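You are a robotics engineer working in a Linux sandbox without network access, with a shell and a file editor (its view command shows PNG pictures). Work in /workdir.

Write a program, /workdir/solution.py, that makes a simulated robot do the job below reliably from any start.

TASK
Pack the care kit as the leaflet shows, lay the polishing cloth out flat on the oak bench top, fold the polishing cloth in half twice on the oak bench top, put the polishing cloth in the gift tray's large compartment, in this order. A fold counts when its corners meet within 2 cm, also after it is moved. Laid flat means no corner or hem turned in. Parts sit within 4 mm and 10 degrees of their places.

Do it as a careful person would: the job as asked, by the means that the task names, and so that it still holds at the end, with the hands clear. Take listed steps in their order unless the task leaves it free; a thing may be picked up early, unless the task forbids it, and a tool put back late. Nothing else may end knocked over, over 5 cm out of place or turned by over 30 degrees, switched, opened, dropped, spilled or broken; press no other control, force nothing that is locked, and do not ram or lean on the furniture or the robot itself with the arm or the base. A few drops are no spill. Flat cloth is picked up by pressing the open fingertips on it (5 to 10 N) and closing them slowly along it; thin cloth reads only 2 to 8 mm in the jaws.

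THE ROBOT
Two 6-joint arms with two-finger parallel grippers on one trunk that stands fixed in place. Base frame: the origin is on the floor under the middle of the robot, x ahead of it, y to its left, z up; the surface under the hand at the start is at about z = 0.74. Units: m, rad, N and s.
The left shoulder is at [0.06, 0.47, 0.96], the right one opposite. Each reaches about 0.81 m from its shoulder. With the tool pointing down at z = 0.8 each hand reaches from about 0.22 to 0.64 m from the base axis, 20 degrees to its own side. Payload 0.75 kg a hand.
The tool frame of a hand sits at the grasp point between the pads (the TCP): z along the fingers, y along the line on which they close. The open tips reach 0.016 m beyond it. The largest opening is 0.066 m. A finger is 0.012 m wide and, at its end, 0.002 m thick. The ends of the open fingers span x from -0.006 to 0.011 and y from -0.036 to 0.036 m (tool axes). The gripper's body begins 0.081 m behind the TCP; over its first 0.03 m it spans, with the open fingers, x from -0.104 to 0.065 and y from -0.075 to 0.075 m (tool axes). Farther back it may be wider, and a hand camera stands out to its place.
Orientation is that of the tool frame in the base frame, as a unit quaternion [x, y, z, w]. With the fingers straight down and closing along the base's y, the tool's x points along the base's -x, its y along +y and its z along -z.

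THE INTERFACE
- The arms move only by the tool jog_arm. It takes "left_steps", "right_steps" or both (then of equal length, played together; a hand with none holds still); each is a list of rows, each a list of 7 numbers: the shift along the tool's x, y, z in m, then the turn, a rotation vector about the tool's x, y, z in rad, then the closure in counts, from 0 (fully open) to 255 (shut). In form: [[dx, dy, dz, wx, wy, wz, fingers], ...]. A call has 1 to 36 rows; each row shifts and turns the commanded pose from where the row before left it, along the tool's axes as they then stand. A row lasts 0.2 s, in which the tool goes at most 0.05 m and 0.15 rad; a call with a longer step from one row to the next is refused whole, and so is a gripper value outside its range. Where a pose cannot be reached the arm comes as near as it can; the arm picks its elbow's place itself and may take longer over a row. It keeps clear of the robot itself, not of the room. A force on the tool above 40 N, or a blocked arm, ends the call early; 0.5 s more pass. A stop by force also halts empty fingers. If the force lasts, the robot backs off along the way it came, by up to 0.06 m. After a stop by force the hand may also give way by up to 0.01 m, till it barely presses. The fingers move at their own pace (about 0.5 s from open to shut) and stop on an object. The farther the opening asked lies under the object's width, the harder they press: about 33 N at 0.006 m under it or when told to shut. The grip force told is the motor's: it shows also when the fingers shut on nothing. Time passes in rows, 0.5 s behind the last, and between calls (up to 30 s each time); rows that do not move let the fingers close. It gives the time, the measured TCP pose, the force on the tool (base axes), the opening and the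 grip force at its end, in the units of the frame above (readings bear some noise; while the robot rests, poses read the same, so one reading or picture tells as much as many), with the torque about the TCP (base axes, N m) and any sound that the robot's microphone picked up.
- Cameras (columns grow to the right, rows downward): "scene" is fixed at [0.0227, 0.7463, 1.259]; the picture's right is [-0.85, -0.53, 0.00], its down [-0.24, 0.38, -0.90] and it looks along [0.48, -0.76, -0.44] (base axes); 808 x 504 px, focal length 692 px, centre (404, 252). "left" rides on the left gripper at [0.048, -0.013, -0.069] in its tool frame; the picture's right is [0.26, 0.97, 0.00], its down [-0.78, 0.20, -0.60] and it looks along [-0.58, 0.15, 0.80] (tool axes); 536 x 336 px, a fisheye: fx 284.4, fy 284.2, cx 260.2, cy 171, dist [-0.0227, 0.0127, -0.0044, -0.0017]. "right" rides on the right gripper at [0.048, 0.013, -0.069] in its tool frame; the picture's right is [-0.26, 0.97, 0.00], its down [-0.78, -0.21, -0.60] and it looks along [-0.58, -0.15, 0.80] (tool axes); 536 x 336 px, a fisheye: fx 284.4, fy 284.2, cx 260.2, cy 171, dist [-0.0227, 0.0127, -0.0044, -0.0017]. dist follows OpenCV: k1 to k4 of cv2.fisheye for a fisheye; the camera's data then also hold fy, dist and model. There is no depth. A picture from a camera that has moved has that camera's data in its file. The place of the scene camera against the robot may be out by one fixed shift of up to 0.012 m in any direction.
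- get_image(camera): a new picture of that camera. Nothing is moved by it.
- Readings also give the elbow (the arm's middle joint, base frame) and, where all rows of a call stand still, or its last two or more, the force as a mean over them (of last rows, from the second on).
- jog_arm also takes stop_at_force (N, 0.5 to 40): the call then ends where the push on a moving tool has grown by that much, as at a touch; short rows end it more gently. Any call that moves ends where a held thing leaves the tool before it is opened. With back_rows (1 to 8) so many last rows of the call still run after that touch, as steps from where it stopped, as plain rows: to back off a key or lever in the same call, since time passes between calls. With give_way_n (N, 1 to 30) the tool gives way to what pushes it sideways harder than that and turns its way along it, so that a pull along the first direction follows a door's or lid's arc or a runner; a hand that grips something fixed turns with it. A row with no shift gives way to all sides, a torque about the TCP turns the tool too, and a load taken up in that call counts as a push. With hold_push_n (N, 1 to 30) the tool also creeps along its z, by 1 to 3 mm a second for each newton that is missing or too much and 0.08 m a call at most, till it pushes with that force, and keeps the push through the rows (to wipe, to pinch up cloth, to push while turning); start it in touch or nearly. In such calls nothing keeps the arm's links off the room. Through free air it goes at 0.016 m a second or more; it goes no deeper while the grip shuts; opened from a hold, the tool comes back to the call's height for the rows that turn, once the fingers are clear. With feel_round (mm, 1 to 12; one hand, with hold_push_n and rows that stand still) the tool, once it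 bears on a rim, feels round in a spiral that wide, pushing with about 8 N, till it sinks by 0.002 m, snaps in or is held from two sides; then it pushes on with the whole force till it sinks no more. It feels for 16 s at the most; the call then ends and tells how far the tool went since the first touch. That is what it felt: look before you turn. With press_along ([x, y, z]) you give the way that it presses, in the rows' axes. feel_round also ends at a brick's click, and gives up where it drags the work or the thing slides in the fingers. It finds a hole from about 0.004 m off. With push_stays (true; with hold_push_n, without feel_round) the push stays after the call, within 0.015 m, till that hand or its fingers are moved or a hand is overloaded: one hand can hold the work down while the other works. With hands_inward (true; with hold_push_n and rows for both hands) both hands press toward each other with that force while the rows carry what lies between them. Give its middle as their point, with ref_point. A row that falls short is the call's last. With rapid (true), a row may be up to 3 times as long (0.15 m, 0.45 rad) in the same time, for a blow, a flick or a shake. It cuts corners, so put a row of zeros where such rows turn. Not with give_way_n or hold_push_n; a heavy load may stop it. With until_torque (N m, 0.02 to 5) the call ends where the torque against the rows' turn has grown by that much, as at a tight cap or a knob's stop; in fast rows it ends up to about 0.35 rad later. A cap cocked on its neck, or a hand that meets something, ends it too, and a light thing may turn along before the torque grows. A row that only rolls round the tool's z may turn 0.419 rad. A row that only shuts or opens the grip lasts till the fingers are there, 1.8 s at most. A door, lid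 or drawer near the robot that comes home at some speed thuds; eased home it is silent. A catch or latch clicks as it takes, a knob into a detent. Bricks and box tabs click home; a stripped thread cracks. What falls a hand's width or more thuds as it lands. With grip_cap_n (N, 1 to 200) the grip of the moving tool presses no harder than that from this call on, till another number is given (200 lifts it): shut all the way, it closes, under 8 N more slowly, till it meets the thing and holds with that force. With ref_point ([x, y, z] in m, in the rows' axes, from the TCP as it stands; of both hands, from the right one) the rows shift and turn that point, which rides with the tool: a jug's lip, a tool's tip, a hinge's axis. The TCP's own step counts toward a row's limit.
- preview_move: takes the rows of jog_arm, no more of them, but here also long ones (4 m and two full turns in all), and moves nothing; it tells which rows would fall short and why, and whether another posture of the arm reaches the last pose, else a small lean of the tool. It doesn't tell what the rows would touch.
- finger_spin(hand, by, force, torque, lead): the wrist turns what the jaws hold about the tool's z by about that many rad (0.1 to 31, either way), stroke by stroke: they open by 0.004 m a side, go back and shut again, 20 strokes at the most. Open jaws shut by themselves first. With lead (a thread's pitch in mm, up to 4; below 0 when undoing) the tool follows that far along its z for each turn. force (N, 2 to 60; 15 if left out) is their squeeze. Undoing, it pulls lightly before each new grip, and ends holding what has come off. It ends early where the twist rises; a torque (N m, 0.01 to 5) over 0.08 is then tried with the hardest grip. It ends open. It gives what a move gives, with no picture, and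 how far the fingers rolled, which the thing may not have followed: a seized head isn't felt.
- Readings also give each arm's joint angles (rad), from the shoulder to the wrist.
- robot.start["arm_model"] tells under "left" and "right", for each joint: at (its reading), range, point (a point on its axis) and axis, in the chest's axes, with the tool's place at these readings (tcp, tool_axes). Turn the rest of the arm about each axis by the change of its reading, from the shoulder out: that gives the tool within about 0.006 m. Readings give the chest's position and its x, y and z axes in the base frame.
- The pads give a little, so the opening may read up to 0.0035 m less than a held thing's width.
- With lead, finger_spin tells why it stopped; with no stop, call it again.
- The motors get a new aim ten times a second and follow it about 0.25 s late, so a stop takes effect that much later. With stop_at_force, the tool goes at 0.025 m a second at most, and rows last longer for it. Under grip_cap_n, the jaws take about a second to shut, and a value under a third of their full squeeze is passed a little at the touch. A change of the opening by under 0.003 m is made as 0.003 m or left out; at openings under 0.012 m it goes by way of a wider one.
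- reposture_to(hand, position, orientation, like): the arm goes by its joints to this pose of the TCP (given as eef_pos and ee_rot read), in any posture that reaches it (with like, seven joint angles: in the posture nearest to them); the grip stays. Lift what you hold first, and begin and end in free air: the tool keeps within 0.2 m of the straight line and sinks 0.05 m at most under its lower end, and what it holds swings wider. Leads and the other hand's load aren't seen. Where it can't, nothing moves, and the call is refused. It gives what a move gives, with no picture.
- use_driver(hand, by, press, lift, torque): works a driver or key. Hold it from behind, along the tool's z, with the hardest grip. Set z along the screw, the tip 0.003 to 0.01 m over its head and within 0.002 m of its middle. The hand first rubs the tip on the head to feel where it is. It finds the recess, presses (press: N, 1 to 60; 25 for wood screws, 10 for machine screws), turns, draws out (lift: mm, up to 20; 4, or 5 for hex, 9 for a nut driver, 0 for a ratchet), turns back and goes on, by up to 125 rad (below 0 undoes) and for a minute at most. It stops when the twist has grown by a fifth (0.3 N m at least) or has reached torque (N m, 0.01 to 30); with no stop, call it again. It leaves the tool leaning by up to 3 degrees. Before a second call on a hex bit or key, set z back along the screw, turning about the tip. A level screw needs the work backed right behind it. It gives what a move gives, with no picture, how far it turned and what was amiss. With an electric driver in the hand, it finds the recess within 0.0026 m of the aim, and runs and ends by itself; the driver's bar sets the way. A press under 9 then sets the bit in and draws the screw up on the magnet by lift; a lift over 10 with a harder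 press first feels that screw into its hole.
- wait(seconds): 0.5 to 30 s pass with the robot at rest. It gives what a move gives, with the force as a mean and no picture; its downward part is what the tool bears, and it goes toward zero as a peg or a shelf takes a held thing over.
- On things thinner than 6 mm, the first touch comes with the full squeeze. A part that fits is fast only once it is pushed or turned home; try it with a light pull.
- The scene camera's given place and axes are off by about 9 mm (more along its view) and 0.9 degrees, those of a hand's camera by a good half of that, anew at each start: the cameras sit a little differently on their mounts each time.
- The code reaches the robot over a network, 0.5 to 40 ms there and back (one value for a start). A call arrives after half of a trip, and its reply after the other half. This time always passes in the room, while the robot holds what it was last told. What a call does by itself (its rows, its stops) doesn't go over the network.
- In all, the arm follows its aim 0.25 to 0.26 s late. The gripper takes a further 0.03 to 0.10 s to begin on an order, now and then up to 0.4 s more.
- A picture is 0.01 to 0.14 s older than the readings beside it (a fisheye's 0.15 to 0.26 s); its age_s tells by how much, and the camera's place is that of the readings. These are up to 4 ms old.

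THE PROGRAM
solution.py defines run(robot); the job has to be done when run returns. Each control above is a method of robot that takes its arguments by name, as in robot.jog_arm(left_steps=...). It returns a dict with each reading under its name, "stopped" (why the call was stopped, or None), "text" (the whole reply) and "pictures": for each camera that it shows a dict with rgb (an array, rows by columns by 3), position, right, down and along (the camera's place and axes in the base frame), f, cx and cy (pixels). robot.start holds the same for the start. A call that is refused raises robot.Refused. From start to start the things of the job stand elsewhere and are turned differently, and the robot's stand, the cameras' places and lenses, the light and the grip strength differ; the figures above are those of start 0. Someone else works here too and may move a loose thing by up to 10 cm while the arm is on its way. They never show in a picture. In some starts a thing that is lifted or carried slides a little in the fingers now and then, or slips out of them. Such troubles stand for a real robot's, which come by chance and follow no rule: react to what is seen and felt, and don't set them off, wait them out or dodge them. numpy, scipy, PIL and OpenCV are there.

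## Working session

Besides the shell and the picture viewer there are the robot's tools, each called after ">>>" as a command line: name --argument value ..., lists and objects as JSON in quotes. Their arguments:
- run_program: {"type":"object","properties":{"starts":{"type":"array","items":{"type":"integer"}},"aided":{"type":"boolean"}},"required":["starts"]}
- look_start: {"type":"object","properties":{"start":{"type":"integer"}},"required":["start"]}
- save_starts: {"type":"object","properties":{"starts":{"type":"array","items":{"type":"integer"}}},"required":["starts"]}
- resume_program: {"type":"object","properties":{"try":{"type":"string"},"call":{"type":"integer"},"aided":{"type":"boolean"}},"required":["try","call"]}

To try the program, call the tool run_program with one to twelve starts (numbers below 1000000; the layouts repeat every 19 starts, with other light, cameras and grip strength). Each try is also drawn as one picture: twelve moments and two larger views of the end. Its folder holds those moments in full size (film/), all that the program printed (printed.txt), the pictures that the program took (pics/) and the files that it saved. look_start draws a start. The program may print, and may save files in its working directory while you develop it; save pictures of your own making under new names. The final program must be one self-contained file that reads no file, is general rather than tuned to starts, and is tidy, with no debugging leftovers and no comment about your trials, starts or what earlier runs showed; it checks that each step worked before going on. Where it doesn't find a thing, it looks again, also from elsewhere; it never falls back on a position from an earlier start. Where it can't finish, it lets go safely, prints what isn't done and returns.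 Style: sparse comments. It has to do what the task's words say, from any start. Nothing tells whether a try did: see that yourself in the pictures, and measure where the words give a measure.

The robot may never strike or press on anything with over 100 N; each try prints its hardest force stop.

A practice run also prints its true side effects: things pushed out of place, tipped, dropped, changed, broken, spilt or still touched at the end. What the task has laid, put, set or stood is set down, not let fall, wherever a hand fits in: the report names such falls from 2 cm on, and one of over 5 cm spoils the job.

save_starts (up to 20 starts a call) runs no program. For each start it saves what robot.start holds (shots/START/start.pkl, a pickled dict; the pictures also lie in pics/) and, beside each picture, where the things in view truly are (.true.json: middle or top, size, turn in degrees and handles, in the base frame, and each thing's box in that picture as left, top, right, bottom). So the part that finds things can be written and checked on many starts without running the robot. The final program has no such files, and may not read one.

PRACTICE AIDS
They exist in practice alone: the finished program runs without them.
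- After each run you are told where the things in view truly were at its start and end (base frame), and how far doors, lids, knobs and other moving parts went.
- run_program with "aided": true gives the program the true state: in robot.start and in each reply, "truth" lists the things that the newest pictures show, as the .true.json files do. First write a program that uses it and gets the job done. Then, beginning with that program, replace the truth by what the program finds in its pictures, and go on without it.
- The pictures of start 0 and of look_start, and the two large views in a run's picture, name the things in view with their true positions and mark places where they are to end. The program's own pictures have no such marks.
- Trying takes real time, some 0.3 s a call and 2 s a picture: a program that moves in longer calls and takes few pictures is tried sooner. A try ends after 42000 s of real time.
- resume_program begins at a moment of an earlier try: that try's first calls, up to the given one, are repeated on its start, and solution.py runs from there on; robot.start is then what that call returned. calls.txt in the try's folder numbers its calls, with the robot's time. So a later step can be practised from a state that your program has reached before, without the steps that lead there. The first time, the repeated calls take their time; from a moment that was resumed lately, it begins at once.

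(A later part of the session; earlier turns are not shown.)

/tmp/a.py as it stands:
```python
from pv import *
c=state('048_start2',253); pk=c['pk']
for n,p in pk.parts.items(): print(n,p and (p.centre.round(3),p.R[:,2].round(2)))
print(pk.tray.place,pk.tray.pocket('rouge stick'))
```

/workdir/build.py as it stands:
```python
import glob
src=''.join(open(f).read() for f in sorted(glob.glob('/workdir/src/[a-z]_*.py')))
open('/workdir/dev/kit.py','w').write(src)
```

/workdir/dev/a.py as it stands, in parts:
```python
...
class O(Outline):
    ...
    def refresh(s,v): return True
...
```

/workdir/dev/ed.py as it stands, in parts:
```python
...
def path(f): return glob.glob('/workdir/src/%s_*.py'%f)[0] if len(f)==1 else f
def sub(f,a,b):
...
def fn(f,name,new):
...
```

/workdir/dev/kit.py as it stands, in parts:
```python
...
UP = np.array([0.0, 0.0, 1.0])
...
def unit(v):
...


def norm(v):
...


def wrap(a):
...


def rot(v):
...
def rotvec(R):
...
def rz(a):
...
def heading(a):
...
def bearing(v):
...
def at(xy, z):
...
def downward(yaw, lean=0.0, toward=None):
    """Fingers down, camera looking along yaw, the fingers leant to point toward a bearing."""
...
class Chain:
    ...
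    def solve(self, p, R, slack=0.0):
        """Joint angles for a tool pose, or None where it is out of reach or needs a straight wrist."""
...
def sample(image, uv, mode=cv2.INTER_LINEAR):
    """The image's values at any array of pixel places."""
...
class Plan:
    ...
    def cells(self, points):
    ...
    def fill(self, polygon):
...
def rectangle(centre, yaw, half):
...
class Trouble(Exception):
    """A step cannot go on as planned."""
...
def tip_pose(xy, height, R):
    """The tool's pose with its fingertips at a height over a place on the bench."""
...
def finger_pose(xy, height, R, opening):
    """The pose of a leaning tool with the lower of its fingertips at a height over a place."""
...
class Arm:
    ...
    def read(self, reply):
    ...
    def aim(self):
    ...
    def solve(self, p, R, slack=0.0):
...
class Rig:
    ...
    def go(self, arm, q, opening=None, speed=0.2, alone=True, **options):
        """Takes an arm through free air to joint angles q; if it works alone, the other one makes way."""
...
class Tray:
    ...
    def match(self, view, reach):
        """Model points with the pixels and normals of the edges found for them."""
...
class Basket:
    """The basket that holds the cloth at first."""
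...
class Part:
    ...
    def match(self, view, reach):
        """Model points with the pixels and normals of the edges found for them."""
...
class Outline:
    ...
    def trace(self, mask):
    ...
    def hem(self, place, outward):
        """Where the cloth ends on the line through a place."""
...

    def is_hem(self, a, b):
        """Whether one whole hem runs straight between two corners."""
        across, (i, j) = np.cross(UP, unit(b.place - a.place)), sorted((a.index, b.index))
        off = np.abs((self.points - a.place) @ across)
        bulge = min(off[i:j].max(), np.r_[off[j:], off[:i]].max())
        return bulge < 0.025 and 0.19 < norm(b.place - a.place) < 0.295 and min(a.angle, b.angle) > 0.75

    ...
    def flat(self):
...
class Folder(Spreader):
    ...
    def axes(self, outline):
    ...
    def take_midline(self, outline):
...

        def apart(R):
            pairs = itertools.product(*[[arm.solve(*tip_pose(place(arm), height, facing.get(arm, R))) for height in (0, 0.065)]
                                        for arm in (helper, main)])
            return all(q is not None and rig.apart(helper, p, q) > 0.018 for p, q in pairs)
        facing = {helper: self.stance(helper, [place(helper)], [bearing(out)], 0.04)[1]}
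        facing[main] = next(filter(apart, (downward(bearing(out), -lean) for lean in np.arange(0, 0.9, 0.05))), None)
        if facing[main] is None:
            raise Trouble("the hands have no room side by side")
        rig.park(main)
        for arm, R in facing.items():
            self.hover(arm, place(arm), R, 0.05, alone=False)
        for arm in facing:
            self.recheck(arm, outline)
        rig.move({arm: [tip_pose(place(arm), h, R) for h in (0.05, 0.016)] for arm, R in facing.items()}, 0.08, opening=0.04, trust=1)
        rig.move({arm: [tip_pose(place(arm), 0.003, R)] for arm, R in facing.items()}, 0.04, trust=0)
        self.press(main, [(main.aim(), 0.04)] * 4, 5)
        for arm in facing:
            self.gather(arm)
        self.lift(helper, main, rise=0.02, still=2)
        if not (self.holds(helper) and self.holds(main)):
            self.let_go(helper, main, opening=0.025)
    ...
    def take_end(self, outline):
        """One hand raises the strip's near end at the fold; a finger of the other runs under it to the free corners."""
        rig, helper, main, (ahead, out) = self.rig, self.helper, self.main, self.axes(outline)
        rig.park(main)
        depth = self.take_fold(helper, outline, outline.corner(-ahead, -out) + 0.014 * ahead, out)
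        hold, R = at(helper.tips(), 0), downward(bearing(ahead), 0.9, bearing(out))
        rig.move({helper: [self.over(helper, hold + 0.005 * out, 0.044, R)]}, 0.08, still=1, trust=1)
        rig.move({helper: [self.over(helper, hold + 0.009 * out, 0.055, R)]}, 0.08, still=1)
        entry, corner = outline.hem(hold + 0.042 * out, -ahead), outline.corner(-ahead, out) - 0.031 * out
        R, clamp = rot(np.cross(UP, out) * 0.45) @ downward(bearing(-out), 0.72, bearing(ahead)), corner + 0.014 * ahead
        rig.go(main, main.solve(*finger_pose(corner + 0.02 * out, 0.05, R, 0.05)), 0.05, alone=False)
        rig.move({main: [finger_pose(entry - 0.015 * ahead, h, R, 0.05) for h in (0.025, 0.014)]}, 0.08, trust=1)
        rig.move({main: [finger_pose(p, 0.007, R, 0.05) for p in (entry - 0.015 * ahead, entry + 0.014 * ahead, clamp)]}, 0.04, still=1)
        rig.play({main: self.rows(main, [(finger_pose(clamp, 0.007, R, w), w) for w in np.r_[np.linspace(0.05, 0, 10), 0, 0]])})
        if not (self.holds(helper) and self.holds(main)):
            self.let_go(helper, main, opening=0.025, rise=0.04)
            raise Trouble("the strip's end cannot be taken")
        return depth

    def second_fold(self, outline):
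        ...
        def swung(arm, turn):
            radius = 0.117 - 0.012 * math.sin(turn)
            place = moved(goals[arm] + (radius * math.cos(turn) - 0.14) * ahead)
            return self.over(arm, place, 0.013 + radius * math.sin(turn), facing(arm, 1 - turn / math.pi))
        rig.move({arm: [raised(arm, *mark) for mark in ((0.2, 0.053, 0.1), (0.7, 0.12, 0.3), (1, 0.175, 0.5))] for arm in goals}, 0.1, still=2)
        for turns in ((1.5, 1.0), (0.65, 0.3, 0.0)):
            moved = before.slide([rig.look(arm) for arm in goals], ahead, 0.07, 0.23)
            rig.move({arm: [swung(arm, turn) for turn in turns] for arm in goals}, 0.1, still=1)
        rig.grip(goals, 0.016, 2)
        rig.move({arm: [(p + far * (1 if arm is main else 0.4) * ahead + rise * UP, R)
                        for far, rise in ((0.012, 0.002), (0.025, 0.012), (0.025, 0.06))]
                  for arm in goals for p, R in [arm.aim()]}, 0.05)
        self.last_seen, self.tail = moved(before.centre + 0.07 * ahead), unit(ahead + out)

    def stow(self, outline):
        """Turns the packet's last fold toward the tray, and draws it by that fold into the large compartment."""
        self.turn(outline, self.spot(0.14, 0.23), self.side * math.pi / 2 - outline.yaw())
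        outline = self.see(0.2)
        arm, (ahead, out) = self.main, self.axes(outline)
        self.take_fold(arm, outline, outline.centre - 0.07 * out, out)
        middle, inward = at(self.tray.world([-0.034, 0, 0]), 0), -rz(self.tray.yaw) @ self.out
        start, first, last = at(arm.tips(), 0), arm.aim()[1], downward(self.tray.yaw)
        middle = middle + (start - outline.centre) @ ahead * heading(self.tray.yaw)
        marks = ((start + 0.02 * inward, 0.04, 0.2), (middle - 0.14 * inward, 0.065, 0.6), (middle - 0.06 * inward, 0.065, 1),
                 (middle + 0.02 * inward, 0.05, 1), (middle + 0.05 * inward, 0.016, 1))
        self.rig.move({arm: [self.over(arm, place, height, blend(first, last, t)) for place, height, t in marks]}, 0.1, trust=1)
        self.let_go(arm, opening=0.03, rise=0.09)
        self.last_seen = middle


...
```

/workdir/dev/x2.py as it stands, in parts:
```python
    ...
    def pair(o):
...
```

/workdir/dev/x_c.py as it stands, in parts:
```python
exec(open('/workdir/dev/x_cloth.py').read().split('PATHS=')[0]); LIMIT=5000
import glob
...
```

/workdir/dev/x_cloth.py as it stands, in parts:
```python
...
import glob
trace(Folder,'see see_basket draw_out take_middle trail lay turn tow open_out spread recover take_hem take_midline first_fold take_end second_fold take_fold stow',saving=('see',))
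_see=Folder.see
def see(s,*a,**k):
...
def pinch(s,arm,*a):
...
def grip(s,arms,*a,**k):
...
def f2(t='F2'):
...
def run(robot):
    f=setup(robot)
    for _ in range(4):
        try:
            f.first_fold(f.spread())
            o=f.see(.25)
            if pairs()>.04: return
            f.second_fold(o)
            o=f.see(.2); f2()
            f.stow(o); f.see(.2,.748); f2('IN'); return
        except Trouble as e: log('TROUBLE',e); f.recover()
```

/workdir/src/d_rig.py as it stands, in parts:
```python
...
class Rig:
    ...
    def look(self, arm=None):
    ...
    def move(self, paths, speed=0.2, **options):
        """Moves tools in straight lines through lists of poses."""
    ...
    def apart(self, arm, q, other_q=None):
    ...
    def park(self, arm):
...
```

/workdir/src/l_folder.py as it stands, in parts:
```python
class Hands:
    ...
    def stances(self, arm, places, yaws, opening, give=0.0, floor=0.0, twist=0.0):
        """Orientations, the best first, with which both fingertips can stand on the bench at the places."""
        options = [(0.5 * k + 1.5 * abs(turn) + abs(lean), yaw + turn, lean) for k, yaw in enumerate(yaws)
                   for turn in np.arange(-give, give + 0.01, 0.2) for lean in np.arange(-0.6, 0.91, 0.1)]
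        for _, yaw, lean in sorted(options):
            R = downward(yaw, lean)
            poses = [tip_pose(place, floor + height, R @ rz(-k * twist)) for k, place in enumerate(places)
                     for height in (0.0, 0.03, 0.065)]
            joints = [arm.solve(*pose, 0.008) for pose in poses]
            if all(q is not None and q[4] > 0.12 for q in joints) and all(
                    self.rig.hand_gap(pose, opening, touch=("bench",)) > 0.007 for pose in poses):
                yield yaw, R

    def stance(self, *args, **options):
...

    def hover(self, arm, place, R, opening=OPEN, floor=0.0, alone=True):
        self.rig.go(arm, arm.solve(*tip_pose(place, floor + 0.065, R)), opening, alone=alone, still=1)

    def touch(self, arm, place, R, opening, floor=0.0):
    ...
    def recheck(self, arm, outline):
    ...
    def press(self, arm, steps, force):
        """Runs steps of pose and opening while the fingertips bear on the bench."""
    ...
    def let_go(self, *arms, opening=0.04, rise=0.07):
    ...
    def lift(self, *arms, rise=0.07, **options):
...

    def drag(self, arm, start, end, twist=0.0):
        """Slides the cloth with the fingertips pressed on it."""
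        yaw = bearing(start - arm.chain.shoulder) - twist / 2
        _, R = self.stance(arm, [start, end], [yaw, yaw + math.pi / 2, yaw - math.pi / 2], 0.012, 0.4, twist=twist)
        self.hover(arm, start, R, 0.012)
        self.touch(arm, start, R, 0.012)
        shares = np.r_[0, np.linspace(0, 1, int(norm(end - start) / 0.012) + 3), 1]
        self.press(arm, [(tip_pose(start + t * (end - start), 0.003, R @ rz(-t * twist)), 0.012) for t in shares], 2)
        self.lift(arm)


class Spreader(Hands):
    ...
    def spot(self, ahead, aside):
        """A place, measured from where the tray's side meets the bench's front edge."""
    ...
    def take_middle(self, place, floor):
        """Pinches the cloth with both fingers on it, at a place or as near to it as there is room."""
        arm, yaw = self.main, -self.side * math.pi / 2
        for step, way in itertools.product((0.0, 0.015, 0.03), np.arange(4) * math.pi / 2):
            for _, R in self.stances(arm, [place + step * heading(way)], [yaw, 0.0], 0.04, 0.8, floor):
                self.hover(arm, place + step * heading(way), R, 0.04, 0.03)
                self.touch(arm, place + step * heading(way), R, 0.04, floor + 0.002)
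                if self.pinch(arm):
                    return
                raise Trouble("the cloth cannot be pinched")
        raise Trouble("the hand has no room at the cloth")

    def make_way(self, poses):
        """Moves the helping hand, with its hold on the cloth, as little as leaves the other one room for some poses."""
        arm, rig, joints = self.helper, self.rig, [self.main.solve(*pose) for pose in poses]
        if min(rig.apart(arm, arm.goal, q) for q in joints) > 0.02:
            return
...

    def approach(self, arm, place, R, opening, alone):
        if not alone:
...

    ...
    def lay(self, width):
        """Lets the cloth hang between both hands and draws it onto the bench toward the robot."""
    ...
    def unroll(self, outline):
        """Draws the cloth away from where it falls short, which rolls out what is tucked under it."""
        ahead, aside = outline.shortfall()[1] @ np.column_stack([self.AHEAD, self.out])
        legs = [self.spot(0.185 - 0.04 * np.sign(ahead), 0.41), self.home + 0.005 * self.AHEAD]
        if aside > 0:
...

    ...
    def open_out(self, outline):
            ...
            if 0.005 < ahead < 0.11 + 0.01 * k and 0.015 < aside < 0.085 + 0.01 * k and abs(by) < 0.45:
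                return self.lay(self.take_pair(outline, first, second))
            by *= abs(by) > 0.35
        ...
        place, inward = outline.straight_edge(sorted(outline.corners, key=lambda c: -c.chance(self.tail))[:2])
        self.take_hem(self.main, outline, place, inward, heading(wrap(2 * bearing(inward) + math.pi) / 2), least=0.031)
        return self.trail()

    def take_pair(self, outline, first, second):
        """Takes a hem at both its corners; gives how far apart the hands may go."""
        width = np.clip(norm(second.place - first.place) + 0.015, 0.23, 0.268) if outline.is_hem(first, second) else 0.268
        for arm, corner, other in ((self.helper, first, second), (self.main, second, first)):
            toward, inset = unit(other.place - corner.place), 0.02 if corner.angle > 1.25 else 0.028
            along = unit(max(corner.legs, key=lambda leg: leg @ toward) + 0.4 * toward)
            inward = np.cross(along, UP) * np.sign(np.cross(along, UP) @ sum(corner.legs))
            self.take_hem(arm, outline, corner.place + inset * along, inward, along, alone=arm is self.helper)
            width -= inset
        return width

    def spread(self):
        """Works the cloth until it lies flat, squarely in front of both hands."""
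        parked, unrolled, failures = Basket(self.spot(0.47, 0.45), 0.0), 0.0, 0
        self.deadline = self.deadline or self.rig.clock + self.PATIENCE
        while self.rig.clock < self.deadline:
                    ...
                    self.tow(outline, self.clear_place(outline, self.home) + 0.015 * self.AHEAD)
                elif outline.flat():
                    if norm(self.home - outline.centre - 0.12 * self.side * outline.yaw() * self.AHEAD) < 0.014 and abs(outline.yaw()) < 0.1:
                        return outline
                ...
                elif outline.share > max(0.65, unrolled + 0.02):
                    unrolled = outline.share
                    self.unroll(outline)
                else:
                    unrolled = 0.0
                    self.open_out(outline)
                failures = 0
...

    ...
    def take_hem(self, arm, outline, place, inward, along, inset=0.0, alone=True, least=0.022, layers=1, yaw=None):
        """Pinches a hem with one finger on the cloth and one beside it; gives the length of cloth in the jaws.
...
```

```bash
cd /workdir/dev; cp -r ../src ../tmp/src_101; python3 - <<'E'
import ed,re
ed.sub('l',"                yield yaw, R\n","                yield R\n")
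ed.sub('l',"        _, R = self.stance(arm, [start, end]","        R = self.stance(arm, [start, end]")
ed.sub('l',"            for _, R in self.stances(","            for R in self.stances(")
ed.sub('l',"    def hover(self, arm,",'''    def side_by_side(self, holds, opening, give):
        """Brings both hands over their places, as upright and as near to their yaws as leaves room between them."""
        def options(arm):
            place, yaw = holds[arm]
            return [(norm(rotvec(downward(yaw).T @ R) * (1, 1, 2)) ** 2, R, [arm.solve(*tip_pose(place, h, R)) for h in (0, 0.065)])
                    for R in self.stances(arm, [place], [yaw], opening, give)]
        first, second = holds
        for a, b in sorted(itertools.product(options(first), options(second)), key=lambda pair: pair[0][0] + pair[1][0]):
            if all(self.rig.apart(first, p, q) > 0.016 for p, q in itertools.product(a[2], b[2])):
                facing = {first: a[1], second: b[1]}
                self.rig.park(second)
                for arm, R in facing.items():
                    self.hover(arm, holds[arm][0], R, 0.05, alone=False)
                return facing
        raise Trouble("the hands have no room side by side")

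    def hover(self, arm,''')
ed.fn('l','make_way','')
ed.fn('l','approach','')
ed.fn('l','take_hem','')
ed.sub('l',"    def drag(self, arm,",'''    def take_hem(self, arm, outline, place, inward, R, least=0.022):
        """Pinches a hem with one finger on the cloth and one beside it; `place()` finds the spot in the outline."""
        def middle():
            return outline.hem(place(), -inward) + (bite - opening / 2) * inward
        R = rot(np.cross(inward, UP) * 0.03) @ R
        for bite in least + np.array([0, 0.002, 0.005, 0.009, 0.014]):
            opening = bite + 0.007
            self.recheck(arm, outline)
            self.touch(arm, middle(), R, opening)
            if self.pinch(arm, inward):
                return
            self.let_go(arm, opening=0.02, rise=0.03)
            self.hover(arm, middle(), R, 0.05, alone=False)
        raise Trouble("the cloth's hem cannot be pinched")

    def smooth(self, arm, corner, way, floor=0.0):
        """Brushes out over a corner that stands up or is turned in, and presses it down."""
        start, end = corner - 0.06 * way, corner - 0.014 * way
        R = self.stance(arm, [start, end], [bearing(way) + k * math.pi / 2 for k in (0, 2, 1, 3)], 0.012, 0.4)
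        self.hover(arm, start, R, 0.012)
        self.rig.move({arm: [tip_pose(start, floor + 0.018, R)]}, 0.08, trust=1)
        self.rig.move({arm: [tip_pose(start + t * (end - start), floor + h, R) for t, h in ((0.1, 0.007), (1, 0.005))]}, 0.05, trust=0)
        self.press(arm, [(tip_pose(end, floor + 0.002, R), 0.012)] * 4, 2)
        self.lift(arm)

    def drag(self, arm,''')
ed.sub('l','''        self.take_hem(self.main, outline, place, inward, heading(wrap(2 * bearing(inward) + math.pi) / 2), least=0.031)
''','''        R = self.stance(self.main, [place + 0.012 * inward], [bearing(inward) + k * math.pi / 2 for k in (1, -1)], 0.04, 0.2)
        self.hover(self.main, place + 0.012 * inward, R, 0.05)
        self.take_hem(self.main, outline, lambda: place, inward, R, least=0.031)
''')
ed.fn('l','take_pair','''    def take_pair(self, outline, first, second):
        """Takes a hem at both its corners; gives how far apart the hands may go."""
        width = np.clip(norm(second.place - first.place) + 0.015, 0.23, 0.268) if outline.is_hem(first, second) else 0.268
        grips, holds = {}, {}
        for arm, corner, other in ((self.helper, first, second), (self.main, second, first)):
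            toward, inset = unit(other.place - corner.place), 0.02 if corner.angle > 1.25 else 0.028
            along = unit(max(corner.legs, key=lambda leg: leg @ toward) + 0.4 * toward)
            inward = np.cross(along, UP) * np.sign(np.cross(along, UP) @ sum(corner.legs))
            grips[arm] = functools.partial(outline.beside, corner, inset * along), inward
            holds[arm] = corner.place + inset * along + 0.008 * inward, bearing(along)
            width -= inset
        for arm, R in self.side_by_side(holds, 0.03, 0.4).items():
            self.take_hem(arm, outline, *grips[arm], R)
        return width
''')
ed.sub('k',"    def is_hem(self",'''    def beside(self, corner, offset):
        """The place at an offset from a corner that may have slid a little since it was seen."""
        alike = [c for c in self.corners if norm(c.place - corner.place) < 0.03 and abs(c.angle - corner.angle) < 0.5]
        return min(alike, key=lambda c: norm(c.place - corner.place), default=corner).place + offset

    def is_hem(self''')
ed.fn('k','shortfall','''    def square(self):
        """The corners that the cloth would have if it lay quite flat."""
        middle, _, degrees = cv2.minAreaRect((self.points[:, :2] * 1000).astype(np.float32))
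        return np.array([at(corner, 0) for corner in rectangle(np.array(middle) / 1000, math.radians(degrees), self.SIDE / 2)])

    def misses(self, places):
        outside = cv2.distanceTransform((~self.mask).astype(np.uint8), cv2.DIST_L2, 5) * self.PLAN.cell
        return sample(outside, self.PLAN.cells(places))

    def shortfall(self):
        """How far the cloth falls short of a full square at worst, and toward which side."""
        rim = np.linspace(self.square(), np.roll(self.square(), 1, 0), 12, endpoint=False).reshape(-1, 3)
        misses = self.misses(rim)
        return misses.max(), unit(rim[np.argmax(misses)] - self.centre)

    def curled(self):
        """Those corners of the full square at which the cloth falls short or stands up."""
        def blur(corner):
            return sample(self.blur, self.PLAN.cells(self.points[np.argsort(np.linalg.norm(self.points - corner, axis=1))[:20]])).max()
        return [corner for corner in self.square() if self.misses(corner) > 0.0145 or blur(corner) > 0.005]
''')
ed.sub('l',"        parked, unrolled, failures = Basket(self.spot(0.47, 0.45), 0.0), 0.0, 0\n","        parked, unrolled, smoothed, failures = Basket(self.spot(0.47, 0.45), 0.0), 0.0, 0, 0\n")
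ed.sub('l',"                elif outline.flat():\n",'''                elif outline.share > 0.88 and outline.curled() and smoothed < 2 - outline.flat():
                    smoothed += 1
                    for corner in outline.curled():
                        self.smooth(self.main, corner, unit(corner - outline.centre))
                elif outline.flat():
''')
ed.sub('l',"                    unrolled = outline.share\n","                    unrolled, smoothed = outline.share, min(smoothed, 1)\n")
ed.sub('l',"                    unrolled = 0.0\n","                    unrolled, smoothed = 0.0, 0\n")
s=open(ed.path('m')).read()
a=s.index("\n        def apart(R):"); b=s.index("        for arm in facing:\n            self.recheck")
s=s[:a]+"        facing = self.side_by_side({arm: (place(arm), bearing(out)) for arm in (helper, main)}, 0.04, 0.0)\n"+s[b:]
open(ed.path('m'),'w').write(s)
ed.sub('m','''        entry, corner = outline.hem(hold + 0.042 * out, -ahead), outline.corner(-ahead, out) - 0.031 * out
        R, clamp = rot(np.cross(UP, out) * 0.45) @ downward(bearing(-out), 0.72, bearing(ahead)), corner + 0.014 * ahead
        rig.go(main, main.solve(*finger_pose(corner + 0.02 * out, 0.05, R, 0.05)), 0.05, alone=False)
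''','''        entry = outline.hem(hold + 0.042 * out, -ahead)
        R = rot(np.cross(UP, out) * 0.45) @ downward(bearing(-out), 0.72, bearing(ahead))
        rig.go(main, main.solve(*finger_pose(outline.corner(-ahead, out), 0.05, R, 0.05)), 0.05, alone=False, still=1)
        outline.refresh(rig.look(main))
        clamp = outline.corner(-ahead, out) - 0.027 * out + 0.014 * ahead
''')
ed.sub('m',"entry + 0.014 * ahead, clamp","entry + 0.018 * ahead, clamp")
ed.sub('m','''        rig.grip(goals, 0.016, 2)
        rig.move({arm: [(p + far * (1 if arm is main else 0.4) * ahead + rise * UP, R)
                        for far, rise in ((0.012, 0.002), (0.025, 0.012), (0.025, 0.06))]
                  for arm in goals for p, R in [arm.aim()]}, 0.05)
''','''        rig.grip(goals, 0.02, 2)
        rig.move({arm: [(p + far * (1 if arm is main else 0.3) * ahead + rise * UP, R)
                        for far, rise in ((0.015, 0.002), (0.033, 0.008), (0.033, 0.06))]
                  for arm in goals for p, R in [arm.aim()]}, 0.05)
''')
ed.sub('m',"    def stow(self",'''    def press_corners(self, outline, way):
        """Presses down the packet's corner that points a way."""
        corner = max(((outline.corner(a * ahead, b * out) for ahead, out in [self.axes(outline)] for a in (-1, 1) for b in (-1, 1))), key=way.__matmul__)
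        self.smooth(self.main, corner, unit(corner - outline.centre), 0.005)

    def stow(self''')
ed.sub('x_cloth.py',"take_fold stow'","take_fold stow smooth side_by_side'")
ed.sub('x_cloth.py',"            o=f.see(.2); f2()\n","            o=f.see(.2); f2(); f.press_corners(o,f.tail); o=f.see(.2); f2()\n")
E
cat stub.py a.py; cat j1.py
```

```text
"""kinematic stand-in: make(k) -> rig,tray,bench,basket ; moves are perfect, problems are printed"""
from off import *
def mm(v): return np.round(np.asarray(v)*1000).astype(int).tolist()
def play(s,rows,trust=0,**o):
    for a in rows: a.q=a.goal.copy(); a.width=a.opening or .003
    s.rows=getattr(s,'rows',0)+len(next(iter(rows.values())))
Rig.play=play
_f=Rig.follow
def follow(s,tracks,*a,**k):
    n=len(next(iter(tracks.values())))
    T={x:np.array([x.goal]+list(tracks.get(x,[x.goal]*n))) for x in s.arms}
    if n==1: T={x:np.linspace(t[0],t[1],10) for x,t in T.items()}
    g=min(s.apart(s.left,p,q) for p,q in list(zip(T[s.left],T[s.right]))[::2]); s.worst['apart']=min(s.worst.get('apart',1),g)
    for arm in tracks:
        pts=np.vstack([p+np.vstack([finger_points(round(arm.width,3)),HAND_BODY])@R.T for p,R in map(arm.pose,T[arm][::2])])
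        for nm,so in s.room.items():
            if nm!='bench' and so: s.worst[nm]=min(s.worst.get(nm,1),min(x.gaps(pts).min() for x in so))
        s.worst['pitch']=min(s.worst.get('pitch',9),np.abs(T[arm][:,4]).min()/10)
    return _f(s,tracks,*a,**k)
Rig.follow=follow
_t=Arm.track
def track(s,poses,q=None,pieces=12):
    r=_t(s,poses,q,pieces)
    if r is None:
        i=next(i for i in range(len(poses)) if _t(s,poses[:i+1],q,pieces) is None); pre=_t(s,poses[:i],q,pieces)
        Arm.why=(s.side,i,mm(poses[i][0]),'from',(pre[-1] if pre else s.goal).round(2),'to',s.solve(*poses[i]))
    return r
Arm.track=track
def report(rig,lim=.006):
    w={k:round(v*1000) for k,v in rig.worst.items() if v<lim}; rig.worst={}; return w
def make(k):
    class R:
        Refused=KeyError
        start=pickle.load(open('/workdir/shots/%d/start.pkl'%k,'rb'))
    rig=Rig(R); rig.worst={}
    E,pl,T=pickle.load(open('/workdir/tmp/cal%d.pkl'%k,'rb')); bench,basket=pickle.load(open('/workdir/tmp/bench%d.pkl'%k,'rb'))
    for a in rig.arms: a.errors=E[a.side]
    tray=Tray(pl); rig.room.update(bench.solids,tray=tray.solids(),basket=basket.solids()); rig.T=T
    return rig,tray,bench,basket
def packed(rig,tray): rig.room['parts']=[Solid(tray.pocket(n)+UP*h/2,np.eye(3),(0,0,h/2),rad) for n,rad,h in zip(Tray.POCKETS,(.01,.022,.015,.025,.01),(.064,.048,.076,.046,.064))]
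def put(arm,pose,opening=0.):
    arm.q=arm.solve(*pose); arm.rest(); arm.opening=opening; arm.width=opening or .003
from stub import *
class O(Outline):
    def __init__(s,c,half,yaw=0):
        s.z=.742; s.blur=np.zeros(s.PLAN.shape,np.float32); s.trace(s.PLAN.fill(rectangle(c,yaw,np.array(half)))); s.hidden=[]
    def refresh(s,v): return True
    def slide(s,v,way,d,far): return lambda p:p-way*(s.extreme(way)[0]-.128-max(bench.front+.062,.29))
SL=.17
for k in (6,14):
    rig,tray,bench,basket=make(k); packed(rig,tray); rig.look=lambda a=None:None
    f=Folder(rig,tray,bench,basket,-1); f.basket=Basket(f.spot(.47,.45),0.); rig.room['basket']=f.basket.solids()
    flat=lambda yaw=0,a=0,b=0:O(f.home+np.array([a+.12*yaw,b,0]),(.137,.137),yaw); strip=lambda yaw=0,a=0,b=0:O(f.spot(.475-f.origin[0]+a,.146+b),(.137,.069),yaw)
    f.see=lambda *a:(rig.park(f.helper),O(f.spot(.14,.23),(.07,.07)))[1]
    T={}; f.shift=lambda o,*a:o
    for v in ((0,0,0),(.09,0,0),(-.09,0,0),(0,.011,0),(0,-.011,0),(0,0,.011),(0,0,-.011)):
        T['f1%s'%(v,)]=lambda v=v:f.first_fold(flat(*v)); T['f2%s'%(v,)]=lambda v=v:f.second_fold(strip(v[0]*.8,*v[1:]))
    T['stow']=lambda:f.stow(O(f.spot(.12,.13),(.07,.07)))
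    for name,fn in T.items():
        try:
            rig.park(f.helper); rig.park(f.main); fn(); r=report(rig,.005)
            if r.get('apart',-9)>-7: del r['apart']
            if r: print(k,name,r)
        except Trouble as e:
            import traceback; print(k,name,e,getattr(Arm,'why',''),[(x.name,x.lineno) for x in traceback.extract_tb(e.__traceback__)][2:]); Arm.why=''; report(rig)
            for a in rig.arms: put(a,(a.chain.shoulder+[.27,-.05*a.outward,.07],downward(0)))
"""j1.py RUN starts : corners in the right jaws during second_fold"""
from off import *
import tracer
from tracer import mm
for k in sys.argv[2].split(','):
    d='/workdir/runs/%s_start%s'%(sys.argv[1],k); L=load(d)
    ctx=tracer.U(open(sorted(glob.glob(d+'/state*.pkl'),key=len)[-1],'rb')).load(); off=ctx[1]; f=ctx[0]['f']; A=f.rig.right; B=f.rig.left; seen=False
    for n,name,kw,r,tag in L:
        if 'right_eef_pos' in r: A.read(r); B.read(r)
        if tag=='take_end': seen=True; w=A.width
        if name=='get_image' and kw['camera']=='right' and tag=='second_fold' and seen:
            c=np.array([t for t in r['truth'] if t['name']=='polishing cloth'][0]['own_corners'])+off; R=A.pose()[1]; c=c[np.argsort(-c[:,2])]
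            print(k,n,'w%.1f %.1f %.1f'%(w*1000,A.width*1000,B.width*1000),mm((c[:2]-A.tips())@R),'far',mm(c[2:,:2]),'tips',mm(A.tips()[:2]))
```

```bash
cd /workdir/dev; python3 ../build.py; python3 - <<'E'
import ed
ed.sub('a.py',"    for name,fn in T.items():\n",'''    def heap(d,by,a=.05,b=.06):
        o=O(f.home,(.1,.1)); p=f.spot(a,b); u=rz(by)@f.out; v=rz(by)@f.AHEAD
        o.trace(o.PLAN.fill([q[:2] for q in (p,p+d/2*u+.015*v,p+d*u,p+d*u+.1*v,p+d/2*u+.24*v,p+.1*v-.01*u)]))
        c=[min(o.corners,key=lambda c:norm(c.place-q)) for q in (p,p+d*u)]; f.tow=lambda *a:None; w=f.take_pair(o,*c); f.lay(w)
    for v in itertools.product((.085,.11,.16),(-.2,.25,.69),(.02,.1)): T['pair%s'%(v,)]=lambda v=v:heap(*v)
    for i in range(4):
        for a,b in ((0,0),(.07,.03),(0,.24)): T['sm%s'%((i,a,b),)]=lambda i=i,o=flat(0,a,b):f.smooth(f.main,o.square()[i],unit(o.square()[i]-o.centre))
    for name,fn in T.items():
        if len(sys.argv)>1 and not re.match(sys.argv[1],name): continue
''')
ed.sub('a.py','for k in (6,14):','for k in (5,14):')
E
time python3 a.py 2>&1 | cut -c1-220
```

```text
5 stow {'tray': 3}
5 pair(0.085, -0.2, 0.02) the hands have no room side by side  [('heap', 20), ('take_pair', 2068), ('side_by_side', 1744)]
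5 pair(0.085, -0.2, 0.1) the hands have no room side by side  [('heap', 20), ('take_pair', 2068), ('side_by_side', 1744)]
5 pair(0.085, 0.25, 0.02) the hands have no room side by side  [('heap', 20), ('take_pair', 2068), ('side_by_side', 1744)]
5 pair(0.085, 0.25, 0.1) the hands have no room side by side  [('heap', 20), ('take_pair', 2068), ('side_by_side', 1744)]
5 pair(0.085, 0.69, 0.02) the hands have no room side by side  [('heap', 20), ('take_pair', 2068), ('side_by_side', 1744)]
5 pair(0.085, 0.69, 0.1) the hands have no room side by side  [('heap', 20), ('take_pair', 2068), ('side_by_side', 1744)]
5 pair(0.16, -0.2, 0.02) the hands have no room side by side  [('heap', 20), ('take_pair', 2068), ('side_by_side', 1744)]
5 sm(2, 0, 0.24) the hand has no room at the cloth  [('smooth', 1817), ('stance', 1728)]
5 sm(3, 0, 0.24) the hand has no room at the cloth  [('smooth', 1817), ('stance', 1728)]
14 pair(0.085, -0.2, 0.02) the hands have no room side by side  [('heap', 20), ('take_pair', 2068), ('side_by_side', 1744)]
14 pair(0.085, -0.2, 0.1) the hands have no room side by side  [('heap', 20), ('take_pair', 2068), ('side_by_side', 1744)]
14 pair(0.085, 0.25, 0.02) the hands have no room side by side  [('heap', 20), ('take_pair', 2068), ('side_by_side', 1744)]
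14 pair(0.085, 0.25, 0.1) the hands have no room side by side  [('heap', 20), ('take_pair', 2068), ('side_by_side', 1744)]
14 pair(0.085, 0.69, 0.02) the hands have no room side by side  [('heap', 20), ('take_pair', 2068), ('side_by_side', 1744)]
14 pair(0.085, 0.69, 0.1) the hands have no room side by side  [('heap', 20), ('take_pair', 2068), ('side_by_side', 1744)]
14 pair(0.16, -0.2, 0.02) the hands have no room side by side  [('heap', 20), ('take_pair', 2068), ('side_by_side', 1744)]
14 sm(2, 0, 0.24) the hand has no room at the cloth  [('smooth', 1817), ('stance', 1728)]
14 sm(3, 0, 0.24) the hand has no room at the cloth  [('smooth', 1817), ('stance', 1728)]
real	0m31.715s
user	0m31.798s
sys	0m0.174s
```

```bash
cd /workdir/dev; python3 - <<'E'
import ed
ed.sub('c','''HAND_BALLS = np.array([[0, y, z] for y in (-0.055, -0.02, 0.02, 0.055) for z in (-0.095, -0.055)]
                      + [[0, -0.02, -0.012], [0, 0.02, -0.012], [-0.08, 0, -0.118], [-0.04, 0, -0.12],
                         [0.045, 0, -0.085], [0, 0, -0.135], [0, 0, -0.17]])
''','''HAND_BALLS = np.array([[-0.08, 0, -0.118], [-0.04, 0, -0.12], [0.045, 0, -0.085], [0, 0, -0.135], [0, 0, -0.17]]
                      + [[0, y, z] for z in (-0.095, -0.055) for y in (-0.055, -0.02, 0.02, 0.055)]
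                      + [[0, -0.02, -0.012], [0, 0.02, -0.012]])
BALL_RADII = np.array([0.035] * 21 + [0.027] * 4 + [0.02] * 2)
''')
ed.sub('c','"""The middles of balls of 0.035 m radius that cover the arm and the hand."""','"""The middles of balls that cover the arm and the hand."""')
ed.sub('d',"return float(np.linalg.norm(offsets, axis=-1).min()) - 0.07","return float((np.linalg.norm(offsets, axis=-1) - BALL_RADII - BALL_RADII[:, None]).min())")
E
python3 ../build.py; python3 a.py 'pair|f1' 2>&1 | cut -c1-220; cp x_cloth.py ../solution.py; python3 smoke.py 100_start15
```

```text
5 pair(0.085, 0.69, 0.02) the hands have no room side by side  [('heap', 20), ('take_pair', 2069), ('side_by_side', 1745)]
5 pair(0.16, -0.2, 0.02) {'tray': -1}
14 pair(0.085, 0.69, 0.02) the hands have no room side by side  [('heap', 20), ('take_pair', 2069), ('side_by_side', 1745)]
14 pair(0.16, -0.2, 0.02) the hands have no room side by side  [('heap', 20), ('take_pair', 2069), ('side_by_side', 1745)]
 133  435   open_out@133 RAISED Trouble('a pose is out of reach')
 133  435   recover@133   w16.0/65.5 [[350,9,6],[341,17,15],[350,5,7],[349,17,8]] 0.27
 134  435  spread@0 RAISED SystemError('end of record')
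 134  435  EXC SystemError('end of record') [('run', 42), ('spread', 2078), ('see', 8), ('see', 1866), ('views', 1859), ('go', 675), ('follow', 68), ('follow', 584), ('pl
```

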